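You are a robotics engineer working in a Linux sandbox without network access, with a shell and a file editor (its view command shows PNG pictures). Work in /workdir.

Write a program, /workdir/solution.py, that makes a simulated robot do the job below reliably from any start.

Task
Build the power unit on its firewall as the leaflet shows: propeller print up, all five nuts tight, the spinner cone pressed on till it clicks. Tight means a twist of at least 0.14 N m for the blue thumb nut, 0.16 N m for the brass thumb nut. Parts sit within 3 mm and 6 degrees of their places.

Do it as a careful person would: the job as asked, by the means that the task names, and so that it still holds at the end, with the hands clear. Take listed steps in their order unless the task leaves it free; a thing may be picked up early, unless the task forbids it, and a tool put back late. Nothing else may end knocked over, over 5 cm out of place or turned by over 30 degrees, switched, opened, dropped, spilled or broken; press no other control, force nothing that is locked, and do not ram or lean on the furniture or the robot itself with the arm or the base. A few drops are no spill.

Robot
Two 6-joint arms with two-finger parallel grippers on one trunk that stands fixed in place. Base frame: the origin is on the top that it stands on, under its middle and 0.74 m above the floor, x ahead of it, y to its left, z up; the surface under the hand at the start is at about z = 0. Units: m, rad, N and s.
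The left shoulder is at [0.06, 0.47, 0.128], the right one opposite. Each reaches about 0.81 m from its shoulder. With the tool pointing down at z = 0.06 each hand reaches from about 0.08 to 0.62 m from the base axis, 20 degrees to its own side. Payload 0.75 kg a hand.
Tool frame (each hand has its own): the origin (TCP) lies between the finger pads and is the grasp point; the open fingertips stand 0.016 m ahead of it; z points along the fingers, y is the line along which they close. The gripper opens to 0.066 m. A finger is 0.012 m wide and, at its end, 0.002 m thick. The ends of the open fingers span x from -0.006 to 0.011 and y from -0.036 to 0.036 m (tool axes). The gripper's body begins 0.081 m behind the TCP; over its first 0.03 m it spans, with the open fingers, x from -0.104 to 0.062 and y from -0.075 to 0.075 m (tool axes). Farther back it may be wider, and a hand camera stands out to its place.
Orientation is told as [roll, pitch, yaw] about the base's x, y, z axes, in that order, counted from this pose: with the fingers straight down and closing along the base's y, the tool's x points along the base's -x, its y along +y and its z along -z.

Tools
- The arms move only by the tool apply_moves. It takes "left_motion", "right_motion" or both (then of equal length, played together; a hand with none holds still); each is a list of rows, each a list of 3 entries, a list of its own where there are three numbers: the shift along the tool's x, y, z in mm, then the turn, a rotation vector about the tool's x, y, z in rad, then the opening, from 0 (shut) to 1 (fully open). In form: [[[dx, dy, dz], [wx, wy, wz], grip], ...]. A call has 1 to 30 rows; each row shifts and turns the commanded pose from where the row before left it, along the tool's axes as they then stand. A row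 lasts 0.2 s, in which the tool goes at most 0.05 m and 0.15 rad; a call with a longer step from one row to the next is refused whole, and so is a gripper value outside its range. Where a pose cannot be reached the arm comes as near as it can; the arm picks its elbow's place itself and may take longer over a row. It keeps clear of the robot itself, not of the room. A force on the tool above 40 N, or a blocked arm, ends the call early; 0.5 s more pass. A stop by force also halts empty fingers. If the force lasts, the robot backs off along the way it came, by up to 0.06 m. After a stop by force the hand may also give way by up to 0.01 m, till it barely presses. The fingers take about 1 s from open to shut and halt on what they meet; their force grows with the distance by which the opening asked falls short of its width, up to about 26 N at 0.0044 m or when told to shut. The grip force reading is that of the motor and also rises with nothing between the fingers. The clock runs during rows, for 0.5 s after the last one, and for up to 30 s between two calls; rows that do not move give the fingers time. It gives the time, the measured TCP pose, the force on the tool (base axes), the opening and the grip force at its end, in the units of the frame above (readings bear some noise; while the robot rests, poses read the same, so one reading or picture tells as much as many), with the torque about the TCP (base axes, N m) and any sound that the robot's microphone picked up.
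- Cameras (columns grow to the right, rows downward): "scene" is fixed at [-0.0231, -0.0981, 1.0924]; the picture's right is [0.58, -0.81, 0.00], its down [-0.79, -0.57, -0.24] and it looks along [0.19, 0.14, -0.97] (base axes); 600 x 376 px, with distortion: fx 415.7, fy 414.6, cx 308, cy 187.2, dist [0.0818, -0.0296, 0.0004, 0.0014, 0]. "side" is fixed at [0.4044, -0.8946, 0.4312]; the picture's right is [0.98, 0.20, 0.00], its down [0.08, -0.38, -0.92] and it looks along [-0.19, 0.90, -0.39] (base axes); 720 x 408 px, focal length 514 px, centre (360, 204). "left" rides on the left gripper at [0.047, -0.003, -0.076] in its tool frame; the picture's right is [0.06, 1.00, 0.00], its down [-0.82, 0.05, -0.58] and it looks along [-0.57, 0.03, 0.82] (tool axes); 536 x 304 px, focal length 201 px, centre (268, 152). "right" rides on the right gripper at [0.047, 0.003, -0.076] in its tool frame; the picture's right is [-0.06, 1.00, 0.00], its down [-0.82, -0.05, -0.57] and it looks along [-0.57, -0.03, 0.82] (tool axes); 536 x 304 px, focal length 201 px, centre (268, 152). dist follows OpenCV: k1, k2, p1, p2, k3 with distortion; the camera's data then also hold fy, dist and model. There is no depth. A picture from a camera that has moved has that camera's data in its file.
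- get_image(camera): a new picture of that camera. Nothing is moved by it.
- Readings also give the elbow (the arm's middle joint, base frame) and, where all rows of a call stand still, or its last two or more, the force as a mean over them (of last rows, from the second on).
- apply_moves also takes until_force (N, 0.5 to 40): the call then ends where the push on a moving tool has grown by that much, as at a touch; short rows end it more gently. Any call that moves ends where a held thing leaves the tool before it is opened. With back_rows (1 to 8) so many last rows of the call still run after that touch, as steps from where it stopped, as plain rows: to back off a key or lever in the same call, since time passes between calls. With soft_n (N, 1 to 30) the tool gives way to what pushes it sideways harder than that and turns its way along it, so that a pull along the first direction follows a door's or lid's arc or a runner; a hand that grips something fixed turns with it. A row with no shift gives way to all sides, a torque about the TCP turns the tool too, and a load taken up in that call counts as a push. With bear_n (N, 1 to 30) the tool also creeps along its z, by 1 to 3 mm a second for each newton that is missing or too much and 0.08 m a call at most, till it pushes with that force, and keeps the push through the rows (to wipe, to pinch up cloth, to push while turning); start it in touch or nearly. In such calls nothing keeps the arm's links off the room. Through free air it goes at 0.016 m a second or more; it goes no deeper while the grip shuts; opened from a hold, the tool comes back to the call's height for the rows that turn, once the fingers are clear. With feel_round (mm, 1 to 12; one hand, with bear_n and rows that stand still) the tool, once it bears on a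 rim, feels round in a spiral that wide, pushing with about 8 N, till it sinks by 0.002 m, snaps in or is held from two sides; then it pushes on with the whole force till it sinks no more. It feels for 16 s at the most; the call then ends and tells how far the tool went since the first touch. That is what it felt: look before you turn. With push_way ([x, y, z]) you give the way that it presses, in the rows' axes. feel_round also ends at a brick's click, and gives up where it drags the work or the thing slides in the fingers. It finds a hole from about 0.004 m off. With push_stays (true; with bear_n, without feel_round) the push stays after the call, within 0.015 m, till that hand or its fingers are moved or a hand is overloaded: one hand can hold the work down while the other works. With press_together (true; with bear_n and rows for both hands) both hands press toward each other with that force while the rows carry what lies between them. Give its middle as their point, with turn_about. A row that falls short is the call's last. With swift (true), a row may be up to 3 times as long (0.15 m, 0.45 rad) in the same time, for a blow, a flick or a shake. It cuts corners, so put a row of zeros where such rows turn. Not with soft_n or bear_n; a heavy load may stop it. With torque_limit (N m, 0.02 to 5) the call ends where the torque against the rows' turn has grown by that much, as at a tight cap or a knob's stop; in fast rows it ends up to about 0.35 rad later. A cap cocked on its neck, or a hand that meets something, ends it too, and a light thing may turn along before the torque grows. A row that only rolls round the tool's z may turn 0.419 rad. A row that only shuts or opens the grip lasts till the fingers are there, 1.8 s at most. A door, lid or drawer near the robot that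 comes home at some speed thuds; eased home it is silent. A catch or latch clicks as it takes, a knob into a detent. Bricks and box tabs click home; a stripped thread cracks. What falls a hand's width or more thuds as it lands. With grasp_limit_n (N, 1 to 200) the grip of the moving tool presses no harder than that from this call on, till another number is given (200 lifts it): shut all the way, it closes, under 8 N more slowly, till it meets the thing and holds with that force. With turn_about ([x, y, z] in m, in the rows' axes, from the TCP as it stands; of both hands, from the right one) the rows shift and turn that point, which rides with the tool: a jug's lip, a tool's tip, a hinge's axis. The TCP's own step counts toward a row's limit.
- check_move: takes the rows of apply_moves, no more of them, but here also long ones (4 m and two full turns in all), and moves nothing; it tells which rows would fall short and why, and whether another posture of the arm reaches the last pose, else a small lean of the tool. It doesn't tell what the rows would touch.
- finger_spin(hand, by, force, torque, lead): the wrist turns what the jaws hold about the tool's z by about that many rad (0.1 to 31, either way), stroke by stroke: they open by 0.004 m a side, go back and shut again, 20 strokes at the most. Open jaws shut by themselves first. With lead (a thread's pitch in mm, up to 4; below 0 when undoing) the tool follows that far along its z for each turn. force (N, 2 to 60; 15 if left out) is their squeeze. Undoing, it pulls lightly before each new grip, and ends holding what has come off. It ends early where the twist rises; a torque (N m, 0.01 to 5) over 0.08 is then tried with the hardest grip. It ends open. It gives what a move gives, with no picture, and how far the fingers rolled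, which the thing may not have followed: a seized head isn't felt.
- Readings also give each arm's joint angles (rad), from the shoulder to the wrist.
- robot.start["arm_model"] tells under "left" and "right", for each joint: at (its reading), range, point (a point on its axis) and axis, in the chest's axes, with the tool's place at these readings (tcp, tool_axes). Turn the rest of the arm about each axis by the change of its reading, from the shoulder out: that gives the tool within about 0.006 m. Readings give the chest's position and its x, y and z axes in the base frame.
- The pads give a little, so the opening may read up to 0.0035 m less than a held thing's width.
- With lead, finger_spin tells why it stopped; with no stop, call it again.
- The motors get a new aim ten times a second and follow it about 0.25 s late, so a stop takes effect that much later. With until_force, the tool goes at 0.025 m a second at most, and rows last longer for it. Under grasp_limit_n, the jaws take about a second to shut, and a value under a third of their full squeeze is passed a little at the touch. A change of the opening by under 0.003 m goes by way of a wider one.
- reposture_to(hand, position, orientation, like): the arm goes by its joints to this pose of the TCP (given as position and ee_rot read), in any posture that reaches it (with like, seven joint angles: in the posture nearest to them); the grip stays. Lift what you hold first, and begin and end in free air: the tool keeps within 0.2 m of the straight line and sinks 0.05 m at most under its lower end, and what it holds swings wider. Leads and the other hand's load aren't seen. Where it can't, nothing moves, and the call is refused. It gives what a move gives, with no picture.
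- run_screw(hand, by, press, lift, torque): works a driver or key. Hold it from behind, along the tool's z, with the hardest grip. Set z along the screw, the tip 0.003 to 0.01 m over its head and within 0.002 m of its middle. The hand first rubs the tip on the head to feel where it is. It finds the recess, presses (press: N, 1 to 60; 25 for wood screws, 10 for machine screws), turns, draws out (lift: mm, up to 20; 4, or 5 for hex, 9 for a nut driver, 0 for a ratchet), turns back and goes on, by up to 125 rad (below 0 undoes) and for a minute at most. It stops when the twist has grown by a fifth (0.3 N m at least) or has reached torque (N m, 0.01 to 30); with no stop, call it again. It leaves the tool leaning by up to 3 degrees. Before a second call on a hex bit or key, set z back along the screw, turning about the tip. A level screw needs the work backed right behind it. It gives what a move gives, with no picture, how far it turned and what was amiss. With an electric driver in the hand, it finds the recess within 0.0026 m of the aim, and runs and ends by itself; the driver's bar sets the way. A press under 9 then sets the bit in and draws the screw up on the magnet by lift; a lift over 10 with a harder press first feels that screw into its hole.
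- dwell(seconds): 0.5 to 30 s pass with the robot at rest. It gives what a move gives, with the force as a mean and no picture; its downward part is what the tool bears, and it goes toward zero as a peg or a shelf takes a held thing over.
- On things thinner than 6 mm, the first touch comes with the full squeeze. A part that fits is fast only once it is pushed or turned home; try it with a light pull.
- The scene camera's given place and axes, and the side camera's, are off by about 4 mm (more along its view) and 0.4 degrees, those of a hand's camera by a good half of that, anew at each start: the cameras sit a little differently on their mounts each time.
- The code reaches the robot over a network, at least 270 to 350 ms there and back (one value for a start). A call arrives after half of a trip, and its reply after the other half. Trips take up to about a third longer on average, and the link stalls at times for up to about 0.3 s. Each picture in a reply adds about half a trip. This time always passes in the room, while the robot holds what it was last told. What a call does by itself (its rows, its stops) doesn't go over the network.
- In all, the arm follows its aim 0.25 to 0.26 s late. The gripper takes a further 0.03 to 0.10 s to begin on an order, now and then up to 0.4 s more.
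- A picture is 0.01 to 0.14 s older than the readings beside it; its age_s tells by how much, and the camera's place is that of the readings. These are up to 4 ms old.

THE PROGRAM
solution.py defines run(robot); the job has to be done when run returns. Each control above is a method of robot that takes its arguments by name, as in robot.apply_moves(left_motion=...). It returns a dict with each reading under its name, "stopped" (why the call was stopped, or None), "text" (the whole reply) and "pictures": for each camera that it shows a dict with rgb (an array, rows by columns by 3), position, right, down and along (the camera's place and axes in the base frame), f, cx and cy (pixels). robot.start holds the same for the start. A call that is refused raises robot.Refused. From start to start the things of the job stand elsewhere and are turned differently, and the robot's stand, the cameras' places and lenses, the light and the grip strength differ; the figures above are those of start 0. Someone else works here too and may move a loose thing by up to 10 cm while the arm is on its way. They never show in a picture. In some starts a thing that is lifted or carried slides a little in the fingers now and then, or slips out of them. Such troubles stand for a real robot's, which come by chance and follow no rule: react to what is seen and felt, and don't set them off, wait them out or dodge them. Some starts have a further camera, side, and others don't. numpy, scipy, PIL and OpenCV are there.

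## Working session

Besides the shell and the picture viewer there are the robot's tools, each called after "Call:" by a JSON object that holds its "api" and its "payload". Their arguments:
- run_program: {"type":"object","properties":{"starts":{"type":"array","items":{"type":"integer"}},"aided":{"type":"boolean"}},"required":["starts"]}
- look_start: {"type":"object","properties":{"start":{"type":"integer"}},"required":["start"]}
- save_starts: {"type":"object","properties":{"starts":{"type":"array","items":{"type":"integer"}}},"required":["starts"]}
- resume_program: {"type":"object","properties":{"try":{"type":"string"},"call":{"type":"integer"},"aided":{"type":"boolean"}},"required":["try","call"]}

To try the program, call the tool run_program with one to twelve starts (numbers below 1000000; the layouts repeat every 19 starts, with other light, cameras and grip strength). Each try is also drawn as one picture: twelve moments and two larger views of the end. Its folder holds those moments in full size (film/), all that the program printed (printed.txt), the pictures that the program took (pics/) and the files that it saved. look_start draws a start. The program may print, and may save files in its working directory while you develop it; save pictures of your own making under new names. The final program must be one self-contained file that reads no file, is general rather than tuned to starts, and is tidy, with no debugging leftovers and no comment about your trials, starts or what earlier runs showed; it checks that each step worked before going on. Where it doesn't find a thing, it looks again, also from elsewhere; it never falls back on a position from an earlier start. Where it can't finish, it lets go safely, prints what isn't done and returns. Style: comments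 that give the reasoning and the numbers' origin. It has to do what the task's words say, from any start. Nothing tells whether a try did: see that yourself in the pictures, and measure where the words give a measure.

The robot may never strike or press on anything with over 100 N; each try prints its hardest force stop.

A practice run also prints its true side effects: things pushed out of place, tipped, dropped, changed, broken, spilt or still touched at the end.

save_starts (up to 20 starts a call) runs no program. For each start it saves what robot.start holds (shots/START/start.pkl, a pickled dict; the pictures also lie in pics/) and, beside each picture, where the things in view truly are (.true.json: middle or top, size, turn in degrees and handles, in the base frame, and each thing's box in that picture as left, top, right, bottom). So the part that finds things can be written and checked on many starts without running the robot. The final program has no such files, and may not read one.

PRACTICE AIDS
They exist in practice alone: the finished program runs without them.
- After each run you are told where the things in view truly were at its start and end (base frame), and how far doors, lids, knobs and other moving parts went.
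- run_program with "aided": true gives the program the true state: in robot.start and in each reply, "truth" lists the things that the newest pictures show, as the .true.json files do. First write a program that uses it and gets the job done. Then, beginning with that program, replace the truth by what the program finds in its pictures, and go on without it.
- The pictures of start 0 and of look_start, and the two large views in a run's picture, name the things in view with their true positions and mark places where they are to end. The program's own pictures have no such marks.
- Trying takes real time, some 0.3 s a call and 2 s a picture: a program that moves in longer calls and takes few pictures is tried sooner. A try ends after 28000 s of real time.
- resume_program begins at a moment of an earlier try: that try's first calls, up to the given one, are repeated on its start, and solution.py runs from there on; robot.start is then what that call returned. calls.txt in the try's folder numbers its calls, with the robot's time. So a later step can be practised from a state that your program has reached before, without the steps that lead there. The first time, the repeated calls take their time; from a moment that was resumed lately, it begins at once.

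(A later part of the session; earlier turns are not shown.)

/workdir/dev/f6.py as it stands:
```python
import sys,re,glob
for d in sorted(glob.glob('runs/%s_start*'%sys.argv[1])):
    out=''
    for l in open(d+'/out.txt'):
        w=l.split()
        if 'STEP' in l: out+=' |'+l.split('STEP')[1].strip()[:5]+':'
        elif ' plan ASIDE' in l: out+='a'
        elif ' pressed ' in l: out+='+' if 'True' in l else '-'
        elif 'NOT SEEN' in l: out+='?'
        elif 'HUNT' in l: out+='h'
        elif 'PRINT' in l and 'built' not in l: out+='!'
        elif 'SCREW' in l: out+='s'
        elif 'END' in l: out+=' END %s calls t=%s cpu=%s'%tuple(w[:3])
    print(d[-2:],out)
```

Call:
{"api": "run_program", "payload": {"starts": [115,117,119,120,121,123,124,128,129,130,134,140], "aided": true}}

```text
start 115: the program ran to its end; ended at 1829 s after 988 calls; force stops 0; side effects: none; picture: runs/020_start115/film.png
truly, at the start (base frame, m): motor spacer middle [0.167, 0.084, 0.013], turned -137.0 degrees; motor spacer middle [0.195, 0.402, 0.025], turned 95.0 degrees; motor spacer middle [0.519, 0.35, 0.025], turned -106.0 degrees; motor spacer middle [0.395, -0.143, 0.025], turned 50.0 degrees; electric motor middle [0.462, 0.259, 0.051], turned 163.0 degrees; spinner backplate middle [0.267, -0.11, 0.024], turned -90.0 degrees; wooden propeller middle [0.447, -0.22, 0.028], turned -84.0 degrees; propeller washer middle [0.267, -0.195, 0.024], turned -90.0 degrees; blue thumb nut middle [0.309, 0.296, 0.018], turned -145.0 degrees; blue thumb nut middle [0.491, 0.422, 0.018], turned 153.0 degrees; blue thumb nut middle [0.257, 0.21, 0.018], turned 113.0 degrees; blue thumb nut middle [0.248, 0.296, 0.018], turned -20.0 degrees; brass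 thumb nut middle [0.383, -0.399, 0.018], turned -74.0 degrees; spinner cone middle [0.167, -0.218, 0.028], turned -2.0 degrees; firewall stand middle [0.377, 0.04, 0.044], turned -90.0 degrees; power unit project board middle [0.357, 0.04, 0.014], turned -90.0 degrees
truly, at the end (base frame, m): motor spacer middle [0.34, 0.003, 0.046], turned -123.0 degrees; motor spacer middle [0.339, 0.077, 0.046], turned 88.0 degrees; motor spacer middle [0.413, 0.079, 0.046], turned -158.0 degrees; motor spacer middle [0.414, 0.005, 0.046], turned 69.0 degrees; electric motor middle [0.376, 0.041, 0.098], turned -179.0 degrees; spinner backplate middle [0.375, 0.041, 0.105], turned -74.0 degrees; wooden propeller middle [0.376, 0.041, 0.112], turned -89.0 degrees; propeller washer middle [0.375, 0.041, 0.119], turned -17.0 degrees; blue thumb nut middle [0.34, 0.003, 0.069], turned -156.0 degrees; blue thumb nut middle [0.339, 0.077, 0.069], turned 85.0 degrees; blue thumb nut middle [0.414, 0.004, 0.069], turned 134.0 degrees; blue thumb nut middle [0.413, 0.078, 0.069], turned -72.0 degrees; brass thumb nut middle [0.376, 0.041, 0.127], turned 60.0 degrees; spinner cone middle [0.375, 0.041, 0.135], turned -92.0 degrees; white signal plug middle [0.387, -0.742, 0.005], turned -90.0 degrees; white signal lead middle [0.281, -0.77, 0.002]
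the fingers slip on a blue nut; trying again ; The power unit is built. ; | t 1829

start 117: the program ran to its end; ended at 1687 s after 853 calls; force stops 0; side effects: none; picture: runs/020_start117/film.png
truly, at the start (base frame, m): motor spacer middle [0.146, 0.159, 0.025], turned -66.0 degrees; motor spacer middle [0.297, 0.387, 0.025], turned -163.0 degrees; motor spacer middle [0.167, 0.265, 0.025], turned 176.0 degrees; motor spacer middle [0.428, 0.323, 0.025], turned -157.0 degrees; electric motor middle [0.177, -0.007, 0.051], turned 11.0 degrees; spinner backplate middle [0.217, -0.16, 0.024], turned -90.0 degrees; wooden propeller middle [0.397, -0.27, 0.028], turned -84.0 degrees; propeller washer middle [0.217, -0.245, 0.024], turned -90.0 degrees; blue thumb nut middle [0.356, 0.124, 0.018], turned -73.0 degrees; blue thumb nut middle [0.274, 0.184, 0.018], turned 8.0 degrees; blue thumb nut middle [0.232, 0.357, 0.018], turned -74.0 degrees; blue thumb nut middle [0.467, 0.175, 0.018], turned -70.0 degrees; brass thumb nut middle [0.262, -0.269, 0.018], turned 96.0 degrees; spinner cone middle [0.217, -0.426, 0.04], turned -127.0 degrees; firewall stand middle [0.327, -0.01, 0.044], turned -90.0 degrees; power unit project board middle [0.307, -0.01, 0.014], turned -90.0 degrees
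truly, at the end (base frame, m): motor spacer middle [0.289, -0.048, 0.046], turned -63.0 degrees; motor spacer middle [0.289, 0.026, 0.046], turned 150.0 degrees; motor spacer middle [0.363, -0.049, 0.046], turned 154.0 degrees; electric motor middle [0.326, -0.011, 0.098], turned -1.0 degrees; spinner backplate middle [0.326, -0.011, 0.105], turned -91.0 degrees; wooden propeller middle [0.326, -0.011, 0.112], turned -91.0 degrees; propeller washer middle [0.326, -0.012, 0.119], turned -84.0 degrees; blue thumb nut middle [0.289, -0.048, 0.069], turned -111.0 degrees; blue thumb nut middle [0.364, 0.025, 0.069], turned -14.0 degrees; blue thumb nut middle [0.29, 0.026, 0.069], turned -142.0 degrees; blue thumb nut middle [0.363, -0.049, 0.069], turned -114.0 degrees; brass thumb nut middle [0.326, -0.011, 0.127], turned -132.0 degrees; spinner cone middle [0.326, -0.011, 0.135], turned 91.0 degrees; white signal plug middle [0.337, -0.792, 0.005], turned -90.0 degrees
The power unit is built. ; | t 1687

start 119: the program ran to its end; ended at 1853 s after 959 calls; force stops 0; side effects: none; picture: runs/020_start119/film.png
truly, at the start (base frame, m): motor spacer middle [0.433, 0.403, 0.007], turned 180.0 degrees; motor spacer middle [0.257, -0.104, 0.025], turned -163.0 degrees; motor spacer middle [0.178, -0.119, 0.006], turned 90.0 degrees; motor spacer middle [0.201, 0.054, 0.025], turned -71.0 degrees; electric motor middle [0.382, 0.151, 0.051], turned 133.0 degrees; spinner backplate middle [0.267, -0.21, 0.024], turned -90.0 degrees; wooden propeller middle [0.447, -0.32, 0.028], turned -84.0 degrees; propeller washer middle [0.267, -0.295, 0.024], turned -90.0 degrees; blue thumb nut middle [0.195, 0.146, 0.018], turned -119.0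 degrees; blue thumb nut middle [0.26, -0.069, 0.018], turned -141.0 degrees; blue thumb nut middle [0.511, 0.274, 0.018], turned -19.0 degrees; blue thumb nut middle [0.303, 0.051, 0.018], turned -108.0 degrees; brass thumb nut middle [0.322, -0.39, 0.018], turned -31.0 degrees; spinner cone middle [0.045, -0.302, 0.019], turned -35.0 degrees; firewall stand middle [0.377, -0.06, 0.044], turned -90.0 degrees; power unit project board middle [0.357, -0.06, 0.014], turned -90.0 degrees
truly, at the end (base frame, m): motor spacer middle [0.413, -0.024, 0.046], turned 73.0 degrees; motor spacer middle [0.413, -0.098, 0.046], turned 176.0 degrees; motor spacer middle [0.338, -0.099, 0.046], turned 137.0 degrees; motor spacer middle [0.338, -0.024, 0.046], turned -95.0 degrees; electric motor middle [0.376, -0.061, 0.098], turned -179.0 degrees; spinner backplate middle [0.376, -0.061, 0.105], turned -85.0 degrees; wooden propeller middle [0.376, -0.061, 0.112], turned -88.0 degrees; propeller washer middle [0.376, -0.061, 0.119], turned -65.0 degrees; blue thumb nut middle [0.338, -0.024, 0.069], turned -126.0 degrees; blue thumb nut middle [0.339, -0.098, 0.069], turned -171.0 degrees; blue thumb nut middle [0.412, -0.024, 0.069], turned -106.0 degrees; blue thumb nut middle [0.413, -0.098, 0.069], turned -159.0 degrees; spinner cone middle [0.376, -0.061, 0.135], turned 91.0 degrees; firewall stand middle [0.376, -0.061, 0.044], turned -90.0 degrees; power unit project board middle [0.357, -0.06, 0.014], turned -90.0 degrees
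The power unit is built. ; | t 1853

start 120: the program ran to its end; ended at 1663 s after 822 calls; force stops 0; side effects: none; picture: runs/020_start120/film.png
truly, at the start (base frame, m): motor spacer middle [0.187, 0.283, 0.025], turned 142.0 degrees; motor spacer middle [0.279, 0.137, 0.025], turned 81.0 degrees; motor spacer middle [0.378, 0.443, 0.013], turned -123.0 degrees; motor spacer middle [0.157, 0.19, 0.025], turned 18.0 degrees; electric motor middle [0.114, 0.047, 0.047], turned -71.0 degrees; spinner backplate middle [0.217, -0.16, 0.024], turned -90.0 degrees; wooden propeller middle [0.397, -0.27, 0.028], turned -84.0 degrees; propeller washer middle [0.217, -0.245, 0.024], turned -90.0 degrees; blue thumb nut middle [0.277, 0.3, 0.018], turned 17.0 degrees; blue thumb nut middle [0.414, 0.297, 0.018], turned 82.0 degrees; blue thumb nut middle [0.432, 0.365, 0.018], turned -131.0 degrees; blue thumb nut middle [0.413, 0.439, 0.009], turned -151.0 degrees; brass thumb nut middle [0.168, -0.36, 0.018], turned 124.0 degrees; spinner cone middle [0.147, -0.221, 0.04], turned 1.0 degrees; firewall stand middle [0.327, -0.01, 0.044], turned -90.0 degrees; power unit project board middle [0.307, -0.01, 0.014], turned -90.0 degrees
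truly, at the end (base frame, m): motor spacer middle [0.364, 0.027, 0.046], turned 131.0 degrees; motor spacer middle [0.29, -0.048, 0.046], turned 69.0 degrees; motor spacer middle [0.29, 0.027, 0.046], turned -97.0 degrees; motor spacer middle [0.364, -0.047, 0.046], turned -71.0 degrees; electric motor middle [0.327, -0.009, 0.098], turned 90.0 degrees; spinner backplate middle [0.327, -0.009, 0.105], turned -104.0 degrees; wooden propeller middle [0.327, -0.009, 0.112], turned -88.0 degrees; blue thumb nut middle [0.29, -0.047, 0.069], turned 33.0 degrees; blue thumb nut middle [0.363, 0.027, 0.069], turned 105.0 degrees; blue thumb nut middle [0.289, 0.027, 0.069], turned 171.0 degrees; spinner cone middle [0.327, -0.009, 0.135], turned 92.0 degrees; white signal plug middle [0.337, -0.792, 0.005], turned -90.0 degrees
The power unit is built. ; | t 1663

start 121: the program ran to its end; ended at 2017 s after 1135 calls; force stops 0; side effects: none; picture: runs/020_start121/film.png
truly, at the start (base frame, m): motor spacer middle [0.345, 0.224, 0.025], turned 95.0 degrees; motor spacer middle [0.3, 0.233, 0.025], turned 125.0 degrees; motor spacer middle [0.239, -0.027, 0.025], turned 178.0 degrees; motor spacer middle [0.475, -0.032, 0.025], turned 65.0 degrees; electric motor middle [0.455, 0.221, 0.051], turned -69.0 degrees; spinner backplate middle [0.267, -0.11, 0.024], turned -90.0 degrees; wooden propeller middle [0.447, -0.22, 0.028], turned -84.0 degrees; propeller washer middle [0.267, -0.195, 0.024], turned -90.0 degrees; blue thumb nut middle [0.297, 0.428, 0.018], turned 131.0 degrees; blue thumb nut middle [0.214, 0.242, 0.018], turned 173.0 degrees; blue thumb nut middle [0.167, 0.289, 0.006], turned -177.0 degrees; blue thumb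 nut middle [0.237, 0.163, 0.018], turned 138.0 degrees; brass thumb nut middle [0.361, -0.146, 0.018], turned 15.0 degrees; spinner cone middle [0.248, -0.255, 0.04], turned -151.0 degrees; firewall stand middle [0.377, 0.04, 0.044], turned -90.0 degrees; power unit project board middle [0.357, 0.04, 0.014], turned -90.0 degrees
truly, at the end (base frame, m): motor spacer middle [0.414, 0.077, 0.046], turned 93.0 degrees; motor spacer middle [0.339, 0.078, 0.046], turned 111.0 degrees; motor spacer middle [0.413, 0.003, 0.046], turned 163.0 degrees; motor spacer middle [0.339, 0.004, 0.046], turned 73.0 degrees; electric motor middle [0.376, 0.04, 0.098], turned -91.0 degrees; spinner backplate middle [0.376, 0.041, 0.105], turned -75.0 degrees; wooden propeller middle [0.376, 0.041, 0.112], turned -90.0 degrees; propeller washer middle [0.376, 0.041, 0.119], turned -134.0 degrees; blue thumb nut middle [0.339, 0.078, 0.069], turned 57.0 degrees; blue thumb nut middle [0.338, 0.004, 0.069], turned 162.0 degrees; blue thumb nut middle [0.413, 0.077, 0.069], turned 178.0 degrees; blue thumb nut middle [0.412, 0.003, 0.069], turned 112.0 degrees; brass thumb nut middle [0.376, 0.04, 0.127], turned 31.0 degrees; spinner cone middle [0.376, 0.041, 0.135], turned 90.0 degrees; white signal plug middle [0.387, -0.742, 0.005], turned -90.0 degrees; white signal lead middle [0.28, -0.77, 0.002]
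the fingers slip on a blue nut; trying again ; The power unit is built. ; | t 2017

start 123: the program ran to its end; ended at 1676 s after 880 calls; force stops 0; side effects: none; picture: runs/020_start123/film.png
truly, at the start (base frame, m): motor spacer middle [0.518, 0.306, 0.025], turned -76.0 degrees; motor spacer middle [0.256, -0.007, 0.025], turned -64.0 degrees; motor spacer middle [0.441, 0.176, 0.025], turned -109.0 degrees; motor spacer middle [0.335, -0.178, 0.025], turned -143.0 degrees; electric motor middle [0.162, 0.053, 0.047], turned 124.0 degrees; spinner backplate middle [0.267, -0.21, 0.024], turned -90.0 degrees; wooden propeller middle [0.447, -0.32, 0.028], turned -84.0 degrees; propeller washer middle [0.267, -0.295, 0.024], turned -90.0 degrees; blue thumb nut middle [0.329, 0.348, 0.018], turned 142.0 degrees; blue thumb nut middle [0.511, 0.249, 0.018], turned 168.0 degrees; blue thumb nut middle [0.416, 0.329, 0.018], turned 50.0 degrees; blue thumb nut middle [0.381, 0.27, 0.018], turned 119.0 degrees; brass thumb nut middle [0.25, -0.055, 0.018], turned 80.0 degrees; spinner cone middle [0.265, -0.502, 0.035], turned -11.0 degrees; firewall stand middle [0.377, -0.06, 0.044], turned -90.0 degrees; power unit project board middle [0.357, -0.06, 0.014], turned -90.0 degrees
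truly, at the end (base frame, m): motor spacer middle [0.414, -0.023, 0.046], turned -118.0 degrees; motor spacer middle [0.414, -0.097, 0.046], turned -90.0 degrees; motor spacer middle [0.34, -0.024, 0.046], turned -127.0 degrees; motor spacer middle [0.339, -0.098, 0.046], turned -136.0 degrees; electric motor middle [0.377, -0.06, 0.098], turned 180.0 degrees; spinner backplate middle [0.377, -0.061, 0.105], turned -86.0 degrees; wooden propeller middle [0.377, -0.06, 0.112], turned -90.0 degrees; propeller washer middle [0.376, -0.06, 0.119], turned -76.0 degrees; blue thumb nut middle [0.414, -0.023, 0.069], turned -22.0 degrees; blue thumb nut middle [0.339, -0.097, 0.069], turned 128.0 degrees; blue thumb nut middle [0.34, -0.023, 0.069], turned -23.0 degrees; blue thumb nut middle [0.413, -0.097, 0.069], turned 20.0 degrees; brass thumb nut middle [0.377, -0.06, 0.127], turned 21.0 degrees; spinner cone middle [0.377, -0.061, 0.135], turned -90.0 degrees; firewall stand middle [0.376, -0.06, 0.044], turned -90.0 degrees; power unit project board middle [0.357, -0.06, 0.014], turned -90.0 degrees
The power unit is built. ; | t 1676

start 124: the program ran to its end; ended at 1867 s after 963 calls; force stops 0; side effects: none; picture: runs/020_start124/film.png
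truly, at the start (base frame, m): motor spacer middle [0.353, 0.41, 0.025], turned -95.0 degrees; motor spacer middle [0.18, 0.276, 0.025], turned -64.0 degrees; motor spacer middle [0.455, 0.256, 0.025], turned 88.0 degrees; motor spacer middle [0.201, 0.385, 0.025], turned -32.0 degrees; electric motor middle [0.35, 0.313, 0.051], turned -83.0 degrees; spinner backplate middle [0.217, -0.11, 0.024], turned -90.0 degrees; wooden propeller middle [0.397, -0.22, 0.028], turned -84.0 degrees; propeller washer middle [0.217, -0.195, 0.024], turned -90.0 degrees; blue thumb nut middle [0.399, 0.478, 0.018], turned -41.0 degrees; blue thumb nut middle [0.143, 0.253, 0.018], turned -77.0 degrees; blue thumb nut middle [0.286, 0.211, 0.018], turned 37.0 degrees; blue thumb nut middle [0.485, 0.405, 0.01], turned -92.0 degrees; brass thumb nut middle [0.382, -0.461, 0.006], turned 137.0 degrees; spinner cone middle [0.001, -0.142, 0.019], turned -62.0 degrees; firewall stand middle [0.327, 0.04, 0.044], turned -90.0 degrees; power unit project board middle [0.307, 0.04, 0.014], turned -90.0 degrees
truly, at the end (base frame, m): motor spacer middle [0.364, 0.078, 0.046], turned -147.0 degrees; motor spacer middle [0.364, 0.003, 0.046], turned 63.0 degrees; motor spacer middle [0.289, 0.077, 0.046], turned -58.0 degrees; electric motor middle [0.327, 0.04, 0.098], turned -90.0 degrees; spinner backplate middle [0.327, 0.04, 0.105], turned -91.0 degrees; wooden propeller middle [0.327, 0.04, 0.112], turned -90.0 degrees; propeller washer middle [0.327, 0.04, 0.119], turned -98.0 degrees; blue thumb nut middle [0.29, 0.077, 0.069], turned -131.0 degrees; blue thumb nut middle [0.29, 0.003, 0.069], turned -174.0 degrees; blue thumb nut middle [0.364, 0.003, 0.069], turned -13.0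 degrees; blue thumb nut middle [0.364, 0.077, 0.069], turned 74.0 degrees; brass thumb nut middle [0.327, 0.04, 0.127], turned 137.0 degrees; spinner cone middle [0.327, 0.04, 0.135], turned 93.0 degrees; white signal plug middle [0.337, -0.742, 0.005], turned -90.0 degrees; white signal lead middle [0.23, -0.77, 0.002]; white signal plug middle [0.337, -0.798, 0.005], turned -90.0 degrees
no clear way for the right arm; trying again ; The power unit is built. ; | t 1866

start 128: the program ran to its end; ended at 1985 s after 1088 calls; force stops 0; side effects: none; picture: runs/020_start128/film.png
truly, at the start (base frame, m): motor spacer middle [0.216, 0.139, 0.025], turned 109.0 degrees; motor spacer middle [0.29, 0.386, 0.025], turned -148.0 degrees; motor spacer middle [0.196, -0.067, 0.025], turned 180.0 degrees; motor spacer middle [0.306, 0.174, 0.025], turned 36.0 degrees; electric motor middle [0.231, 0.031, 0.051], turned -16.0 degrees; spinner backplate middle [0.267, -0.16, 0.024], turned -90.0 degrees; wooden propeller middle [0.447, -0.27, 0.028], turned -84.0 degrees; propeller washer middle [0.267, -0.245, 0.024], turned -90.0 degrees; blue thumb nut middle [0.209, 0.2, 0.018], turned 158.0 degrees; blue thumb nut middle [0.347, 0.233, 0.018], turned -8.0 degrees; blue thumb nut middle [0.473, 0.399, 0.018], turned -26.0 degrees; blue thumb nut middle [0.396, 0.18, 0.018], turned 177.0 degrees; brass thumb nut middle [0.357, -0.217, 0.018], turned 35.0 degrees; spinner cone middle [0.276, -0.445, 0.04], turned -60.0 degrees; firewall stand middle [0.377, -0.01, 0.044], turned -90.0 degrees; power unit project board middle [0.357, -0.01, 0.014], turned -90.0 degrees
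truly, at the end (base frame, m): motor spacer middle [0.413, -0.047, 0.046], turned 82.0 degrees; motor spacer middle [0.339, 0.027, 0.046], turned 180.0 degrees; motor spacer middle [0.339, -0.047, 0.046], turned 167.0 degrees; motor spacer middle [0.413, 0.027, 0.046], turned 44.0 degrees; electric motor middle [0.376, -0.01, 0.098], turned 0.0 degrees; spinner backplate middle [0.376, -0.009, 0.105], turned -89.0 degrees; wooden propeller middle [0.376, -0.01, 0.112], turned -90.0 degrees; propeller washer middle [0.376, -0.01, 0.119], turned -78.0 degrees; blue thumb nut middle [0.413, -0.047, 0.069], turned 24.0 degrees; blue thumb nut middle [0.413, 0.027, 0.069], turned -102.0 degrees; blue thumb nut middle [0.339, 0.027, 0.069], turned -98.0 degrees; blue thumb nut middle [0.339, -0.047, 0.069], turned 161.0 degrees; brass thumb nut middle [0.376, -0.01, 0.127], turned 45.0 degrees; spinner cone middle [0.376, -0.009, 0.135], turned -91.0 degrees; white signal plug middle [0.387, -0.792, 0.005], turned -90.0 degrees; white signal lead middle [0.281, -0.82, 0.002]
the blue nut has been moved; trying again ; The power unit is built. ; | t 1985

start 129: the program ran to its end; ended at 1690 s after 877 calls; force stops 0; side effects: none; picture: runs/020_start129/film.png
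truly, at the start (base frame, m): motor spacer middle [0.173, 0.214, 0.006], turned 90.0 degrees; motor spacer middle [0.184, 0.353, 0.013], turned -46.0 degrees; motor spacer middle [0.244, 0.382, 0.025], turned -101.0 degrees; motor spacer middle [0.52, 0.124, 0.025], turned -152.0 degrees; electric motor middle [0.479, 0.238, 0.051], turned 7.0 degrees; spinner backplate middle [0.267, -0.06, 0.024], turned -90.0 degrees; wooden propeller middle [0.447, -0.17, 0.028], turned -84.0 degrees; propeller washer middle [0.267, -0.145, 0.024], turned -90.0 degrees; blue thumb nut middle [0.231, 0.419, 0.018], turned 156.0 degrees; blue thumb nut middle [0.307, 0.281, 0.018], turned 94.0 degrees; blue thumb nut middle [0.472, 0.104, 0.018], turned 96.0 degrees; blue thumb nut middle [0.406, 0.371, 0.018], turned -43.0 degrees; brass thumb nut middle [0.352, -0.044, 0.018], turned -176.0 degrees; spinner cone middle [0.362, -0.156, 0.04], turned 168.0 degrees; firewall stand middle [0.377, 0.09, 0.044], turned -90.0 degrees; power unit project board middle [0.357, 0.09, 0.014], turned -90.0 degrees
truly, at the end (base frame, m): motor spacer middle [0.34, 0.053, 0.046], turned 139.0 degrees; motor spacer middle [0.414, 0.129, 0.046], turned -22.0 degrees; motor spacer middle [0.339, 0.128, 0.046], turned -142.0 degrees; motor spacer middle [0.414, 0.054, 0.046], turned 178.0 degrees; electric motor middle [0.377, 0.091, 0.098], turned 0.0 degrees; spinner backplate middle [0.377, 0.091, 0.105], turned -81.0 degrees; wooden propeller middle [0.377, 0.09, 0.112], turned -90.0 degrees; propeller washer middle [0.376, 0.091, 0.119], turned -98.0 degrees; blue thumb nut middle [0.339, 0.128, 0.069], turned 42.0 degrees; blue thumb nut middle [0.339, 0.054, 0.069], turned 24.0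 degrees; blue thumb nut middle [0.413, 0.054, 0.069], turned -114.0 degrees; blue thumb nut middle [0.413, 0.128, 0.069], turned -98.0 degrees; brass thumb nut middle [0.377, 0.091, 0.127], turned 120.0 degrees; spinner cone middle [0.377, 0.091, 0.135], turned 90.0 degrees; white signal plug middle [0.387, -0.692, 0.005], turned -90.0 degrees; white signal lead middle [0.28, -0.72, 0.002]
The power unit is built. ; | t 1689

start 130: the program ran to its end; ended at 1981 s after 1062 calls; force stops 0; side effects: none; picture: runs/020_start130/film.png
truly, at the start (base frame, m): motor spacer middle [0.12, 0.104, 0.013], turned -90.0 degrees; motor spacer middle [0.311, 0.427, 0.025], turned -114.0 degrees; motor spacer middle [0.132, -0.032, 0.013], turned 9.0 degrees; motor spacer middle [0.131, -0.212, 0.013], turned -128.0 degrees; electric motor middle [0.463, 0.272, 0.051], turned 170.0 degrees; spinner backplate middle [0.217, -0.16, 0.024], turned -90.0 degrees; wooden propeller middle [0.397, -0.27, 0.028], turned -84.0 degrees; propeller washer middle [0.217, -0.245, 0.024], turned -90.0 degrees; blue thumb nut middle [0.483, 0.393, 0.006], turned -177.0 degrees; blue thumb nut middle [0.175, 0.255, 0.018], turned 84.0 degrees; blue thumb nut middle [0.255, 0.268, 0.018], turned -107.0 degrees; blue thumb nut middle [0.196, 0.186, 0.018], turned -130.0 degrees; brass thumb nut middle [0.322, -0.215, 0.018], turned 140.0 degrees; spinner cone middle [0.382, -0.571, 0.019], turned 104.0 degrees; firewall stand middle [0.327, -0.01, 0.044], turned -90.0 degrees; power unit project board middle [0.307, -0.01, 0.014], turned -90.0 degrees
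truly, at the end (base frame, m): motor spacer middle [0.365, 0.027, 0.046], turned -64.0 degrees; motor spacer middle [0.29, 0.028, 0.046], turned -170.0 degrees; motor spacer middle [0.364, -0.047, 0.046], turned -63.0 degrees; motor spacer middle [0.29, -0.047, 0.046], turned -150.0 degrees; electric motor middle [0.327, -0.011, 0.098], turned 180.0 degrees; spinner backplate middle [0.327, -0.01, 0.105], turned -93.0 degrees; wooden propeller middle [0.328, -0.01, 0.112], turned -92.0 degrees; propeller washer middle [0.327, -0.01, 0.119], turned -92.0 degrees; blue thumb nut middle [0.29, 0.027, 0.069], turned 82.0 degrees; blue thumb nut middle [0.364, 0.027, 0.069], turned 64.0 degrees; blue thumb nut middle [0.364, -0.047, 0.069], turned -56.0 degrees; blue thumb nut middle [0.29, -0.047, 0.069], turned 153.0 degrees; brass thumb nut middle [0.327, -0.011, 0.127], turned 149.0 degrees; spinner cone middle [0.327, -0.01, 0.135], turned 86.0 degrees; white signal plug middle [0.337, -0.792, 0.005], turned -90.0 degrees; white signal lead middle [0.231, -0.82, 0.002]
the spacer has been moved; trying again ; The power unit is built. ; | t 1981

start 134: the program ran to its end; ended at 309 s after 134 calls; force stops 0; side effects: none; picture: runs/020_start134/film.png
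truly, at the start (base frame, m): motor spacer middle [0.167, 0.084, 0.013], turned -137.0 degrees; motor spacer middle [0.195, 0.402, 0.025], turned 95.0 degrees; motor spacer middle [0.519, 0.35, 0.025], turned -106.0 degrees; motor spacer middle [0.395, -0.143, 0.025], turned 50.0 degrees; electric motor middle [0.462, 0.259, 0.051], turned 163.0 degrees; spinner backplate middle [0.267, -0.11, 0.024], turned -90.0 degrees; wooden propeller middle [0.447, -0.22, 0.028], turned -84.0 degrees; propeller washer middle [0.267, -0.195, 0.024], turned -90.0 degrees; blue thumb nut middle [0.309, 0.296, 0.018], turned -145.0 degrees; blue thumb nut middle [0.491, 0.422, 0.018], turned 153.0 degrees; blue thumb nut middle [0.257, 0.21, 0.018], turned 113.0 degrees; blue thumb nut middle [0.248, 0.296, 0.018], turned -20.0 degrees; brass thumb nut middle [0.383, -0.399, 0.018], turned -74.0 degrees; spinner cone middle [0.167, -0.218, 0.028], turned -2.0 degrees; firewall stand middle [0.377, 0.04, 0.044], turned -90.0 degrees; power unit project board middle [0.357, 0.04, 0.014], turned -90.0 degrees
truly, at the end (base frame, m): motor spacer middle [0.414, 0.077, 0.047], turned -104.0 degrees; motor spacer middle [0.34, 0.077, 0.047], turned 106.0 degrees; motor spacer middle [0.519, 0.35, 0.025], turned -106.0 degrees; motor spacer middle [0.395, -0.143, 0.025], turned 50.0 degrees; electric motor middle [0.462, 0.259, 0.051], turned 163.0 degrees; spinner backplate middle [0.267, -0.11, 0.024], turned -90.0 degrees; wooden propeller middle [0.447, -0.22, 0.028], turned -84.0 degrees; propeller washer middle [0.267, -0.195, 0.024], turned -90.0 degrees; blue thumb nut middle [0.309, 0.296, 0.018], turned -145.0 degrees; blue thumb nut middle [0.491, 0.422, 0.018], turned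 153.0 degrees; blue thumb nut middle [0.257, 0.21, 0.018], turned 113.0 degrees; blue thumb nut middle [0.248, 0.296, 0.018], turned -20.0 degrees; brass thumb nut middle [0.383, -0.399, 0.018], turned -74.0 degrees; spinner cone middle [0.167, -0.218, 0.028], turned -2.0 degrees; white signal plug middle [0.387, -0.742, 0.005], turned -90.0 degrees; white signal lead middle [0.281, -0.77, 0.002]
no clear way for the left arm; trying again ; no clear way for the left arm; trying again ; Not done: spacer, motor, blue nut, backplate, propeller, washer, brass nut, cone. ; | t 308

start 140: the program ran to its end; ended at 1694 s after 856 calls; force stops 0; side effects: none; picture: runs/020_start140/film.png
truly, at the start (base frame, m): motor spacer middle [0.345, 0.224, 0.025], turned 95.0 degrees; motor spacer middle [0.3, 0.233, 0.025], turned 125.0 degrees; motor spacer middle [0.239, -0.027, 0.025], turned 178.0 degrees; motor spacer middle [0.475, -0.032, 0.025], turned 65.0 degrees; electric motor middle [0.455, 0.221, 0.051], turned -68.0 degrees; spinner backplate middle [0.267, -0.11, 0.024], turned -90.0 degrees; wooden propeller middle [0.447, -0.22, 0.028], turned -84.0 degrees; propeller washer middle [0.267, -0.195, 0.024], turned -90.0 degrees; blue thumb nut middle [0.297, 0.428, 0.018], turned 131.0 degrees; blue thumb nut middle [0.214, 0.242, 0.018], turned 173.0 degrees; blue thumb nut middle [0.167, 0.289, 0.006], turned -177.0 degrees; blue thumb nut middle [0.237, 0.163, 0.018], turned 138.0 degrees; brass thumb nut middle [0.361, -0.146, 0.018], turned 15.0 degrees; spinner cone middle [0.248, -0.255, 0.04], turned -151.0 degrees; firewall stand middle [0.377, 0.04, 0.044], turned -90.0 degrees; power unit project board middle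 [0.357, 0.04, 0.014], turned -90.0 degrees
truly, at the end (base frame, m): motor spacer middle [0.414, 0.077, 0.046], turned 83.0 degrees; motor spacer middle [0.339, 0.078, 0.046], turned 102.0 degrees; motor spacer middle [0.413, 0.004, 0.046], turned -172.0 degrees; motor spacer middle [0.339, 0.004, 0.046], turned 75.0 degrees; electric motor middle [0.376, 0.04, 0.098], turned -90.0 degrees; spinner backplate middle [0.376, 0.041, 0.105], turned -74.0 degrees; wooden propeller middle [0.376, 0.041, 0.112], turned -93.0 degrees; propeller washer middle [0.376, 0.041, 0.119], turned -20.0 degrees; blue thumb nut middle [0.339, 0.078, 0.069], turned 54.0 degrees; blue thumb nut middle [0.339, 0.004, 0.069], turned -179.0 degrees; blue thumb nut middle [0.413, 0.078, 0.069], turned 128.0 degrees; blue thumb nut middle [0.413, 0.004, 0.069], turned 109.0 degrees; brass thumb nut middle [0.376, 0.04, 0.127], turned 56.0 degrees; spinner cone middle [0.376, 0.041, 0.135], turned 87.0 degrees; white signal plug middle [0.387, -0.742, 0.005], turned -90.0 degrees; white signal lead middle [0.281, -0.77, 0.002]
the fingers don't hold the blue nut; trying again ; The power unit is built. ; | t 1694
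```

```bash
cd /workdir && timeout 120 python3 dev/f6.py 020 2>&1 | tail -80
```

```text
15  |space:+-+++ |motor:+ |blue :++++s!ssss |backp:-+ |prope:a+ |washe:+ |brass:+s |cone:+ END 988 calls t=1829 cpu=54
17  |space:++++ |motor:+ |blue :++-+-+ssss |backp:+ |prope:+ |washe:+ |brass:+s |cone:+ END 853 calls t=1687 cpu=49
19  |space:a+++a+ |motor:-+ |blue :-++++ssss |backp:+ |prope:+ |washe:+ |brass:+s |cone:a+ END 959 calls t=1853 cpu=64
20  |space:++++ |motor:a+ |blue :a++++ssss |backp:-+ |prope:+ |washe:+ |brass:+s |cone:+ END 822 calls t=1663 cpu=58
21  |space:++++ |motor:+ |blue :++++ssss!s |backp:+ |prope:a+ |washe:+ |brass:+s |cone:+ END 1135 calls t=2017 cpu=55
23  |space:++++ |motor:a+ |blue :++a+--+ssss |backp:+ |prope:+ |washe:+ |brass:+s |cone:a+ END 880 calls t=1676 cpu=59
24  |space:+++-+ |motor:+ |blue :+a+++ssss |backp:+ |prope:+ |washe:+ |brass:+s |cone:a!+ END 963 calls t=1866 cpu=60
28  |space:++++ |motor:+ |blue :+!h+-++ssss |backp:+ |prope:+ |washe:+ |brass:+s |cone:+ END 1088 calls t=1985 cpu=56
29  |space:++a++ |motor:+ |blue :+++-+ssss |backp:+ |prope:a+ |washe:-+ |brass:-+s |cone:a+ END 877 calls t=1689 cpu=56
30  |space:+++!h+ |motor:+ |blue :++++ssss |backp:+ |prope:-+ |washe:+ |brass:+s |cone:a+ END 1062 calls t=1981 cpu=59
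34  |space:++h!h!h!h!!!!! END 134 calls t=308 cpu=79
40  |space:++++ |motor:h+ |blue :+++-+s!ssss |backp:+ |prope:a+ |washe:+ |brass:+s |cone:+ END 856 calls t=1694 cpu=60
```

```bash
cd /workdir && grep -v "fit gauge" runs/020_start134/out.txt | head -150; wc -l src/*.py
```

```text
4 11 1    look left True [-24.5 -26.8   3.1] [-0.86  2.88  1.34]
10 23 1    look left True [-0.1  1.5  1.1] [-0.1  -0.27 -0.02]
12 27 1    look left True [ 1.  -0.   1.3] [-0.16  0.13  0.06]
17 37 2    look right True [-22.6 -32.7  -1.2] [-5.08  0.27 -1.46]
21 45 2    look right True [ 2.4 -0.   0. ] [-0.02 -0.07  0.  ]
23 50 2    look right True [ 1.3  0.3 -0.3] [ 0.05 -0.05  0.  ]
28 60 2 SURVEY ['motor', 'cone', 'propeller']
36 74 3    look left True [-1.1 -0.   0.2] [ 0.02 -0.04  0.01]
53 111 4    look right True [ 0.2  1.4 -0.6] [ 0.27 -0.06  0.22]
55 114 4    look right True [ 0.2  1.3 -0.1] [-0.06  0.03  0.09]
57 118 4    look right True [-0.5  1.3 -0.3] [-0.07 -0.11  0.05]
59 122 4    look right True [ 0.4  1.5 -0.1] [0.01 0.01 0.02]
61 126 4    look right True [ 0.4  1.2 -0.4] [-0.06  0.01 -0.02]
61 126 14 STEP spacer
61 126 14 INSPECT spacer
67 158 15   inspected at [-181.9, 362.1, 24.5] tilt 0.0 ERR [0.1, 0.1, -0.5] true tilt 0
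67 158 16   plan direct left cost 1.6 lean 12/12 goal [-37.2, 37.2, 34.0] tilt 0 q [0.96, 0.65, 0.96, -0.02, 1.72, 0.15]
70 169 16      fit take [0.71] merit 29 d [-0.0, -0.2, 0.0] [-0.5, -0.2, 0.0]
71 171 16      glide to z 33.0 off [-0.2, 0.4, -0.7] F [-0.4, 0.1, 3.9]
72 172 16      glide to z 27.0 off [-0.4, 0.4, 0.4] F [1.2, 0.0, 3.8]
74 176 16   taken opening 0.0118 pinch [2.2, 0.0, 11.9]
76 180 17   gauged at [-37.7, 37.6, 106.5] tilt 1.0 ERR [0.3, -0.4, -1.5] true tilt 1 bias [-0.3, -0.2, -0.1]
78 184 17      glide to z 80.0 off [-0.0, 0.3, -4.7] F [8.0, -11.5, 1.8]
79 185 17      glide to z 69.0 off [-0.2, -0.1, -2.3] F [8.6, -11.9, 0.1]
80 187 17      glide to z 39.0 off [0.4, -0.5, 3.9] F [3.0, -5.3, 3.1]
81 190 17      bear 2  11.9 off [0.7, -1.1, -3.0] F [1.9, -3.2, 2.7]
81 190 17   pressed True [0.7, -1.1, 2.0]
84 193 17      fit on_pin [0.55] merit 12 d [0.5, 0.2, -0.8] [-0.4, -0.0, 0.1]
84 193 17   on_pin at [-37.2, 37.2, 46.5] tilt 0.0 ERR [-0.2, 0.2, -0.5] true tilt 0 
84 193 17 INSPECT spacer
88 202 17   inspected at [-209.9, 44.1, 12.5] tilt 0.0 ERR [0.1, 0.1, -0.5] true tilt 0
88 202 18   plan direct left cost 0.1 lean 0/0 goal [37.2, 37.2, 34.0] tilt 0 q [0.86, 0.66, 0.92, -0.05, 1.54, 0.05]
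91 210 18      fit take [0.81] merit 39 d [0.1, -0.1, -0.0] [0.1, -0.1, 0.0]
92 212 18      glide to z 21.0 off [-0.2, -0.1, 0.7] F [0.3, -1.9, 3.8]
93 214 18      glide to z 15.0 off [-0.0, -0.5, 0.8] F [0.4, -0.1, 3.0]
95 218 18   taken opening 0.0118 pinch [3.0, 0.0, 12.2]
97 221 18   gauged at [37.2, 37.2, 108.9] tilt 0.2 ERR [0.2, 0.2, -0.1] true tilt 0 bias [-0.3, -0.4, -0.1]
99 224 18      glide to z 82.0 off [-1.1, -0.7, -1.1] F [1.3, -0.8, 1.5]
100 226 18      glide to z 79.0 off [-1.1, -0.5, -1.2] F [3.4, -4.4, 2.4]
101 227 18      glide to z 77.0 off [-1.2, -0.2, -2.0] F [2.2, -5.0, 3.0]
102 228 18      glide to z 77.0 off [-1.2, -0.2, -1.2] F [-8.6, 9.2, -2.7]
103 229 18      glide to z 77.0 off [-1.0, -0.3, -1.0] F [-7.8, 9.2, -2.0]
104 231 18      glide to z 69.0 off [0.0, -0.8, 1.4] F [2.2, -2.0, 2.9]
105 233 18      glide to z 39.0 off [0.2, -1.2, -0.6] F [1.7, -1.9, 3.7]
106 235 18      bear 2  7.4 off [0.3, -1.0, -5.1] F [1.5, -1.8, 6.6]
106 235 18   pressed True [0.3, -1.0, -0.1]
109 239 18      fit on_pin [0.56] merit 14 d [-0.1, -0.4, 3.3] [0.1, -0.2, -0.0]
109 239 18   on_pin at [37.2, 37.2, 46.5] tilt 0.0 ERR [0.2, 0.2, -0.5] true tilt 0 
109 239 18 INSPECT spacer
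112 248 19    look left False [ 0.2  0.2 -0. ] [ 0.   -0.03  0.  ]
115 257 19    look left False [-0.4 -0.3  0.2] [-0.01  0.    0.02]
117 260 20    look left False [-0.4 -0.1  0.5] [-0.06  0.04  0.01]
117 260 20   HUNT spacer (array([-0.43589076,  0.00794843,  0.00648241]),) {'surveys': 0}
120 273 20    look right False [ 0.7  0.8 -0.4] [ 0.07 -0.02 -0.01]
123 286 21    look left False [ 0.4 -0.3 -0.1] [0.02 0.   0.04]
125 291 23    look left False [-0.1 -0.1  0.1] [0.   0.01 0.07]
127 295 23    look left False [ 0.3 -0.2  0.1] [0.   0.   0.03]
129 299 24    look left False [-0.  -0.3  0.1] [-0.01  0.01  0.03]
131 302 24    look left False [-0.5 -0.5  0. ] [0.02 0.01 0.08]
132 306 24    >>  left hand out of reach, approached as far as the arm can: row 10 (row 10: the arm would meet the robot's body; short by 0.006 m and 0.105 rad)
132 306 24 PRINT left arm: out of reach; trying again
132 306 24   RECOVER 0.066
132 306 24 INSPECT spacer
132 306 24   HUNT spacer () {}
132 306 24 SURVEY ['spacer']
133 307 24    >>  left hand out of reach, approached as far as the arm can: row 1 (row 1: the arm would meet the robot's body; short by 0.011 m and 0.017 rad)
133 307 24 PRINT left arm: out of reach; trying again
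133 307 24   RECOVER 0.066
133 307 24 INSPECT spacer
133 307 24   HUNT spacer () {}
133 307 24 SURVEY ['spacer']
134 308 25    >>  left hand out of reach, approached as far as the arm can: row 1 (row 1: the arm would meet the robot's body; short by 0.011 m and 0.017 rad)
134 308 25 PRINT left arm: out of reach; trying again
134 308 25   RECOVER 0.066
134 308 25 INSPECT spacer
134 308 25   HUNT spacer () {}
134 308 25 SURVEY ['spacer']
134 308 42 SURVEY ['spacer']
134 308 60 SURVEY ['spacer']
134 308 78   hunted False None
134 308 78 PRINT Stopped: a spacer was not found.
134 308 78 PRINT no clear way for the left arm; trying again
134 308 79 PRINT no clear way for the left arm; trying again
134 308 79 PRINT no clear way for the left arm; trying again
134 308 79 PRINT Not done: spacer, motor, blue nut, backplate, propeller, washer, brass nut, cone.
134 308 79 END
    91 src/a_geom.py
    54 src/b_dims.py
   420 src/c_arm.py
   228 src/d_view.py
   154 src/e_room.py
   324 src/f_parts.py
   195 src/g_cell.py
   189 src/h_plan.py
   390 src/i_job.py
  2045 total
```

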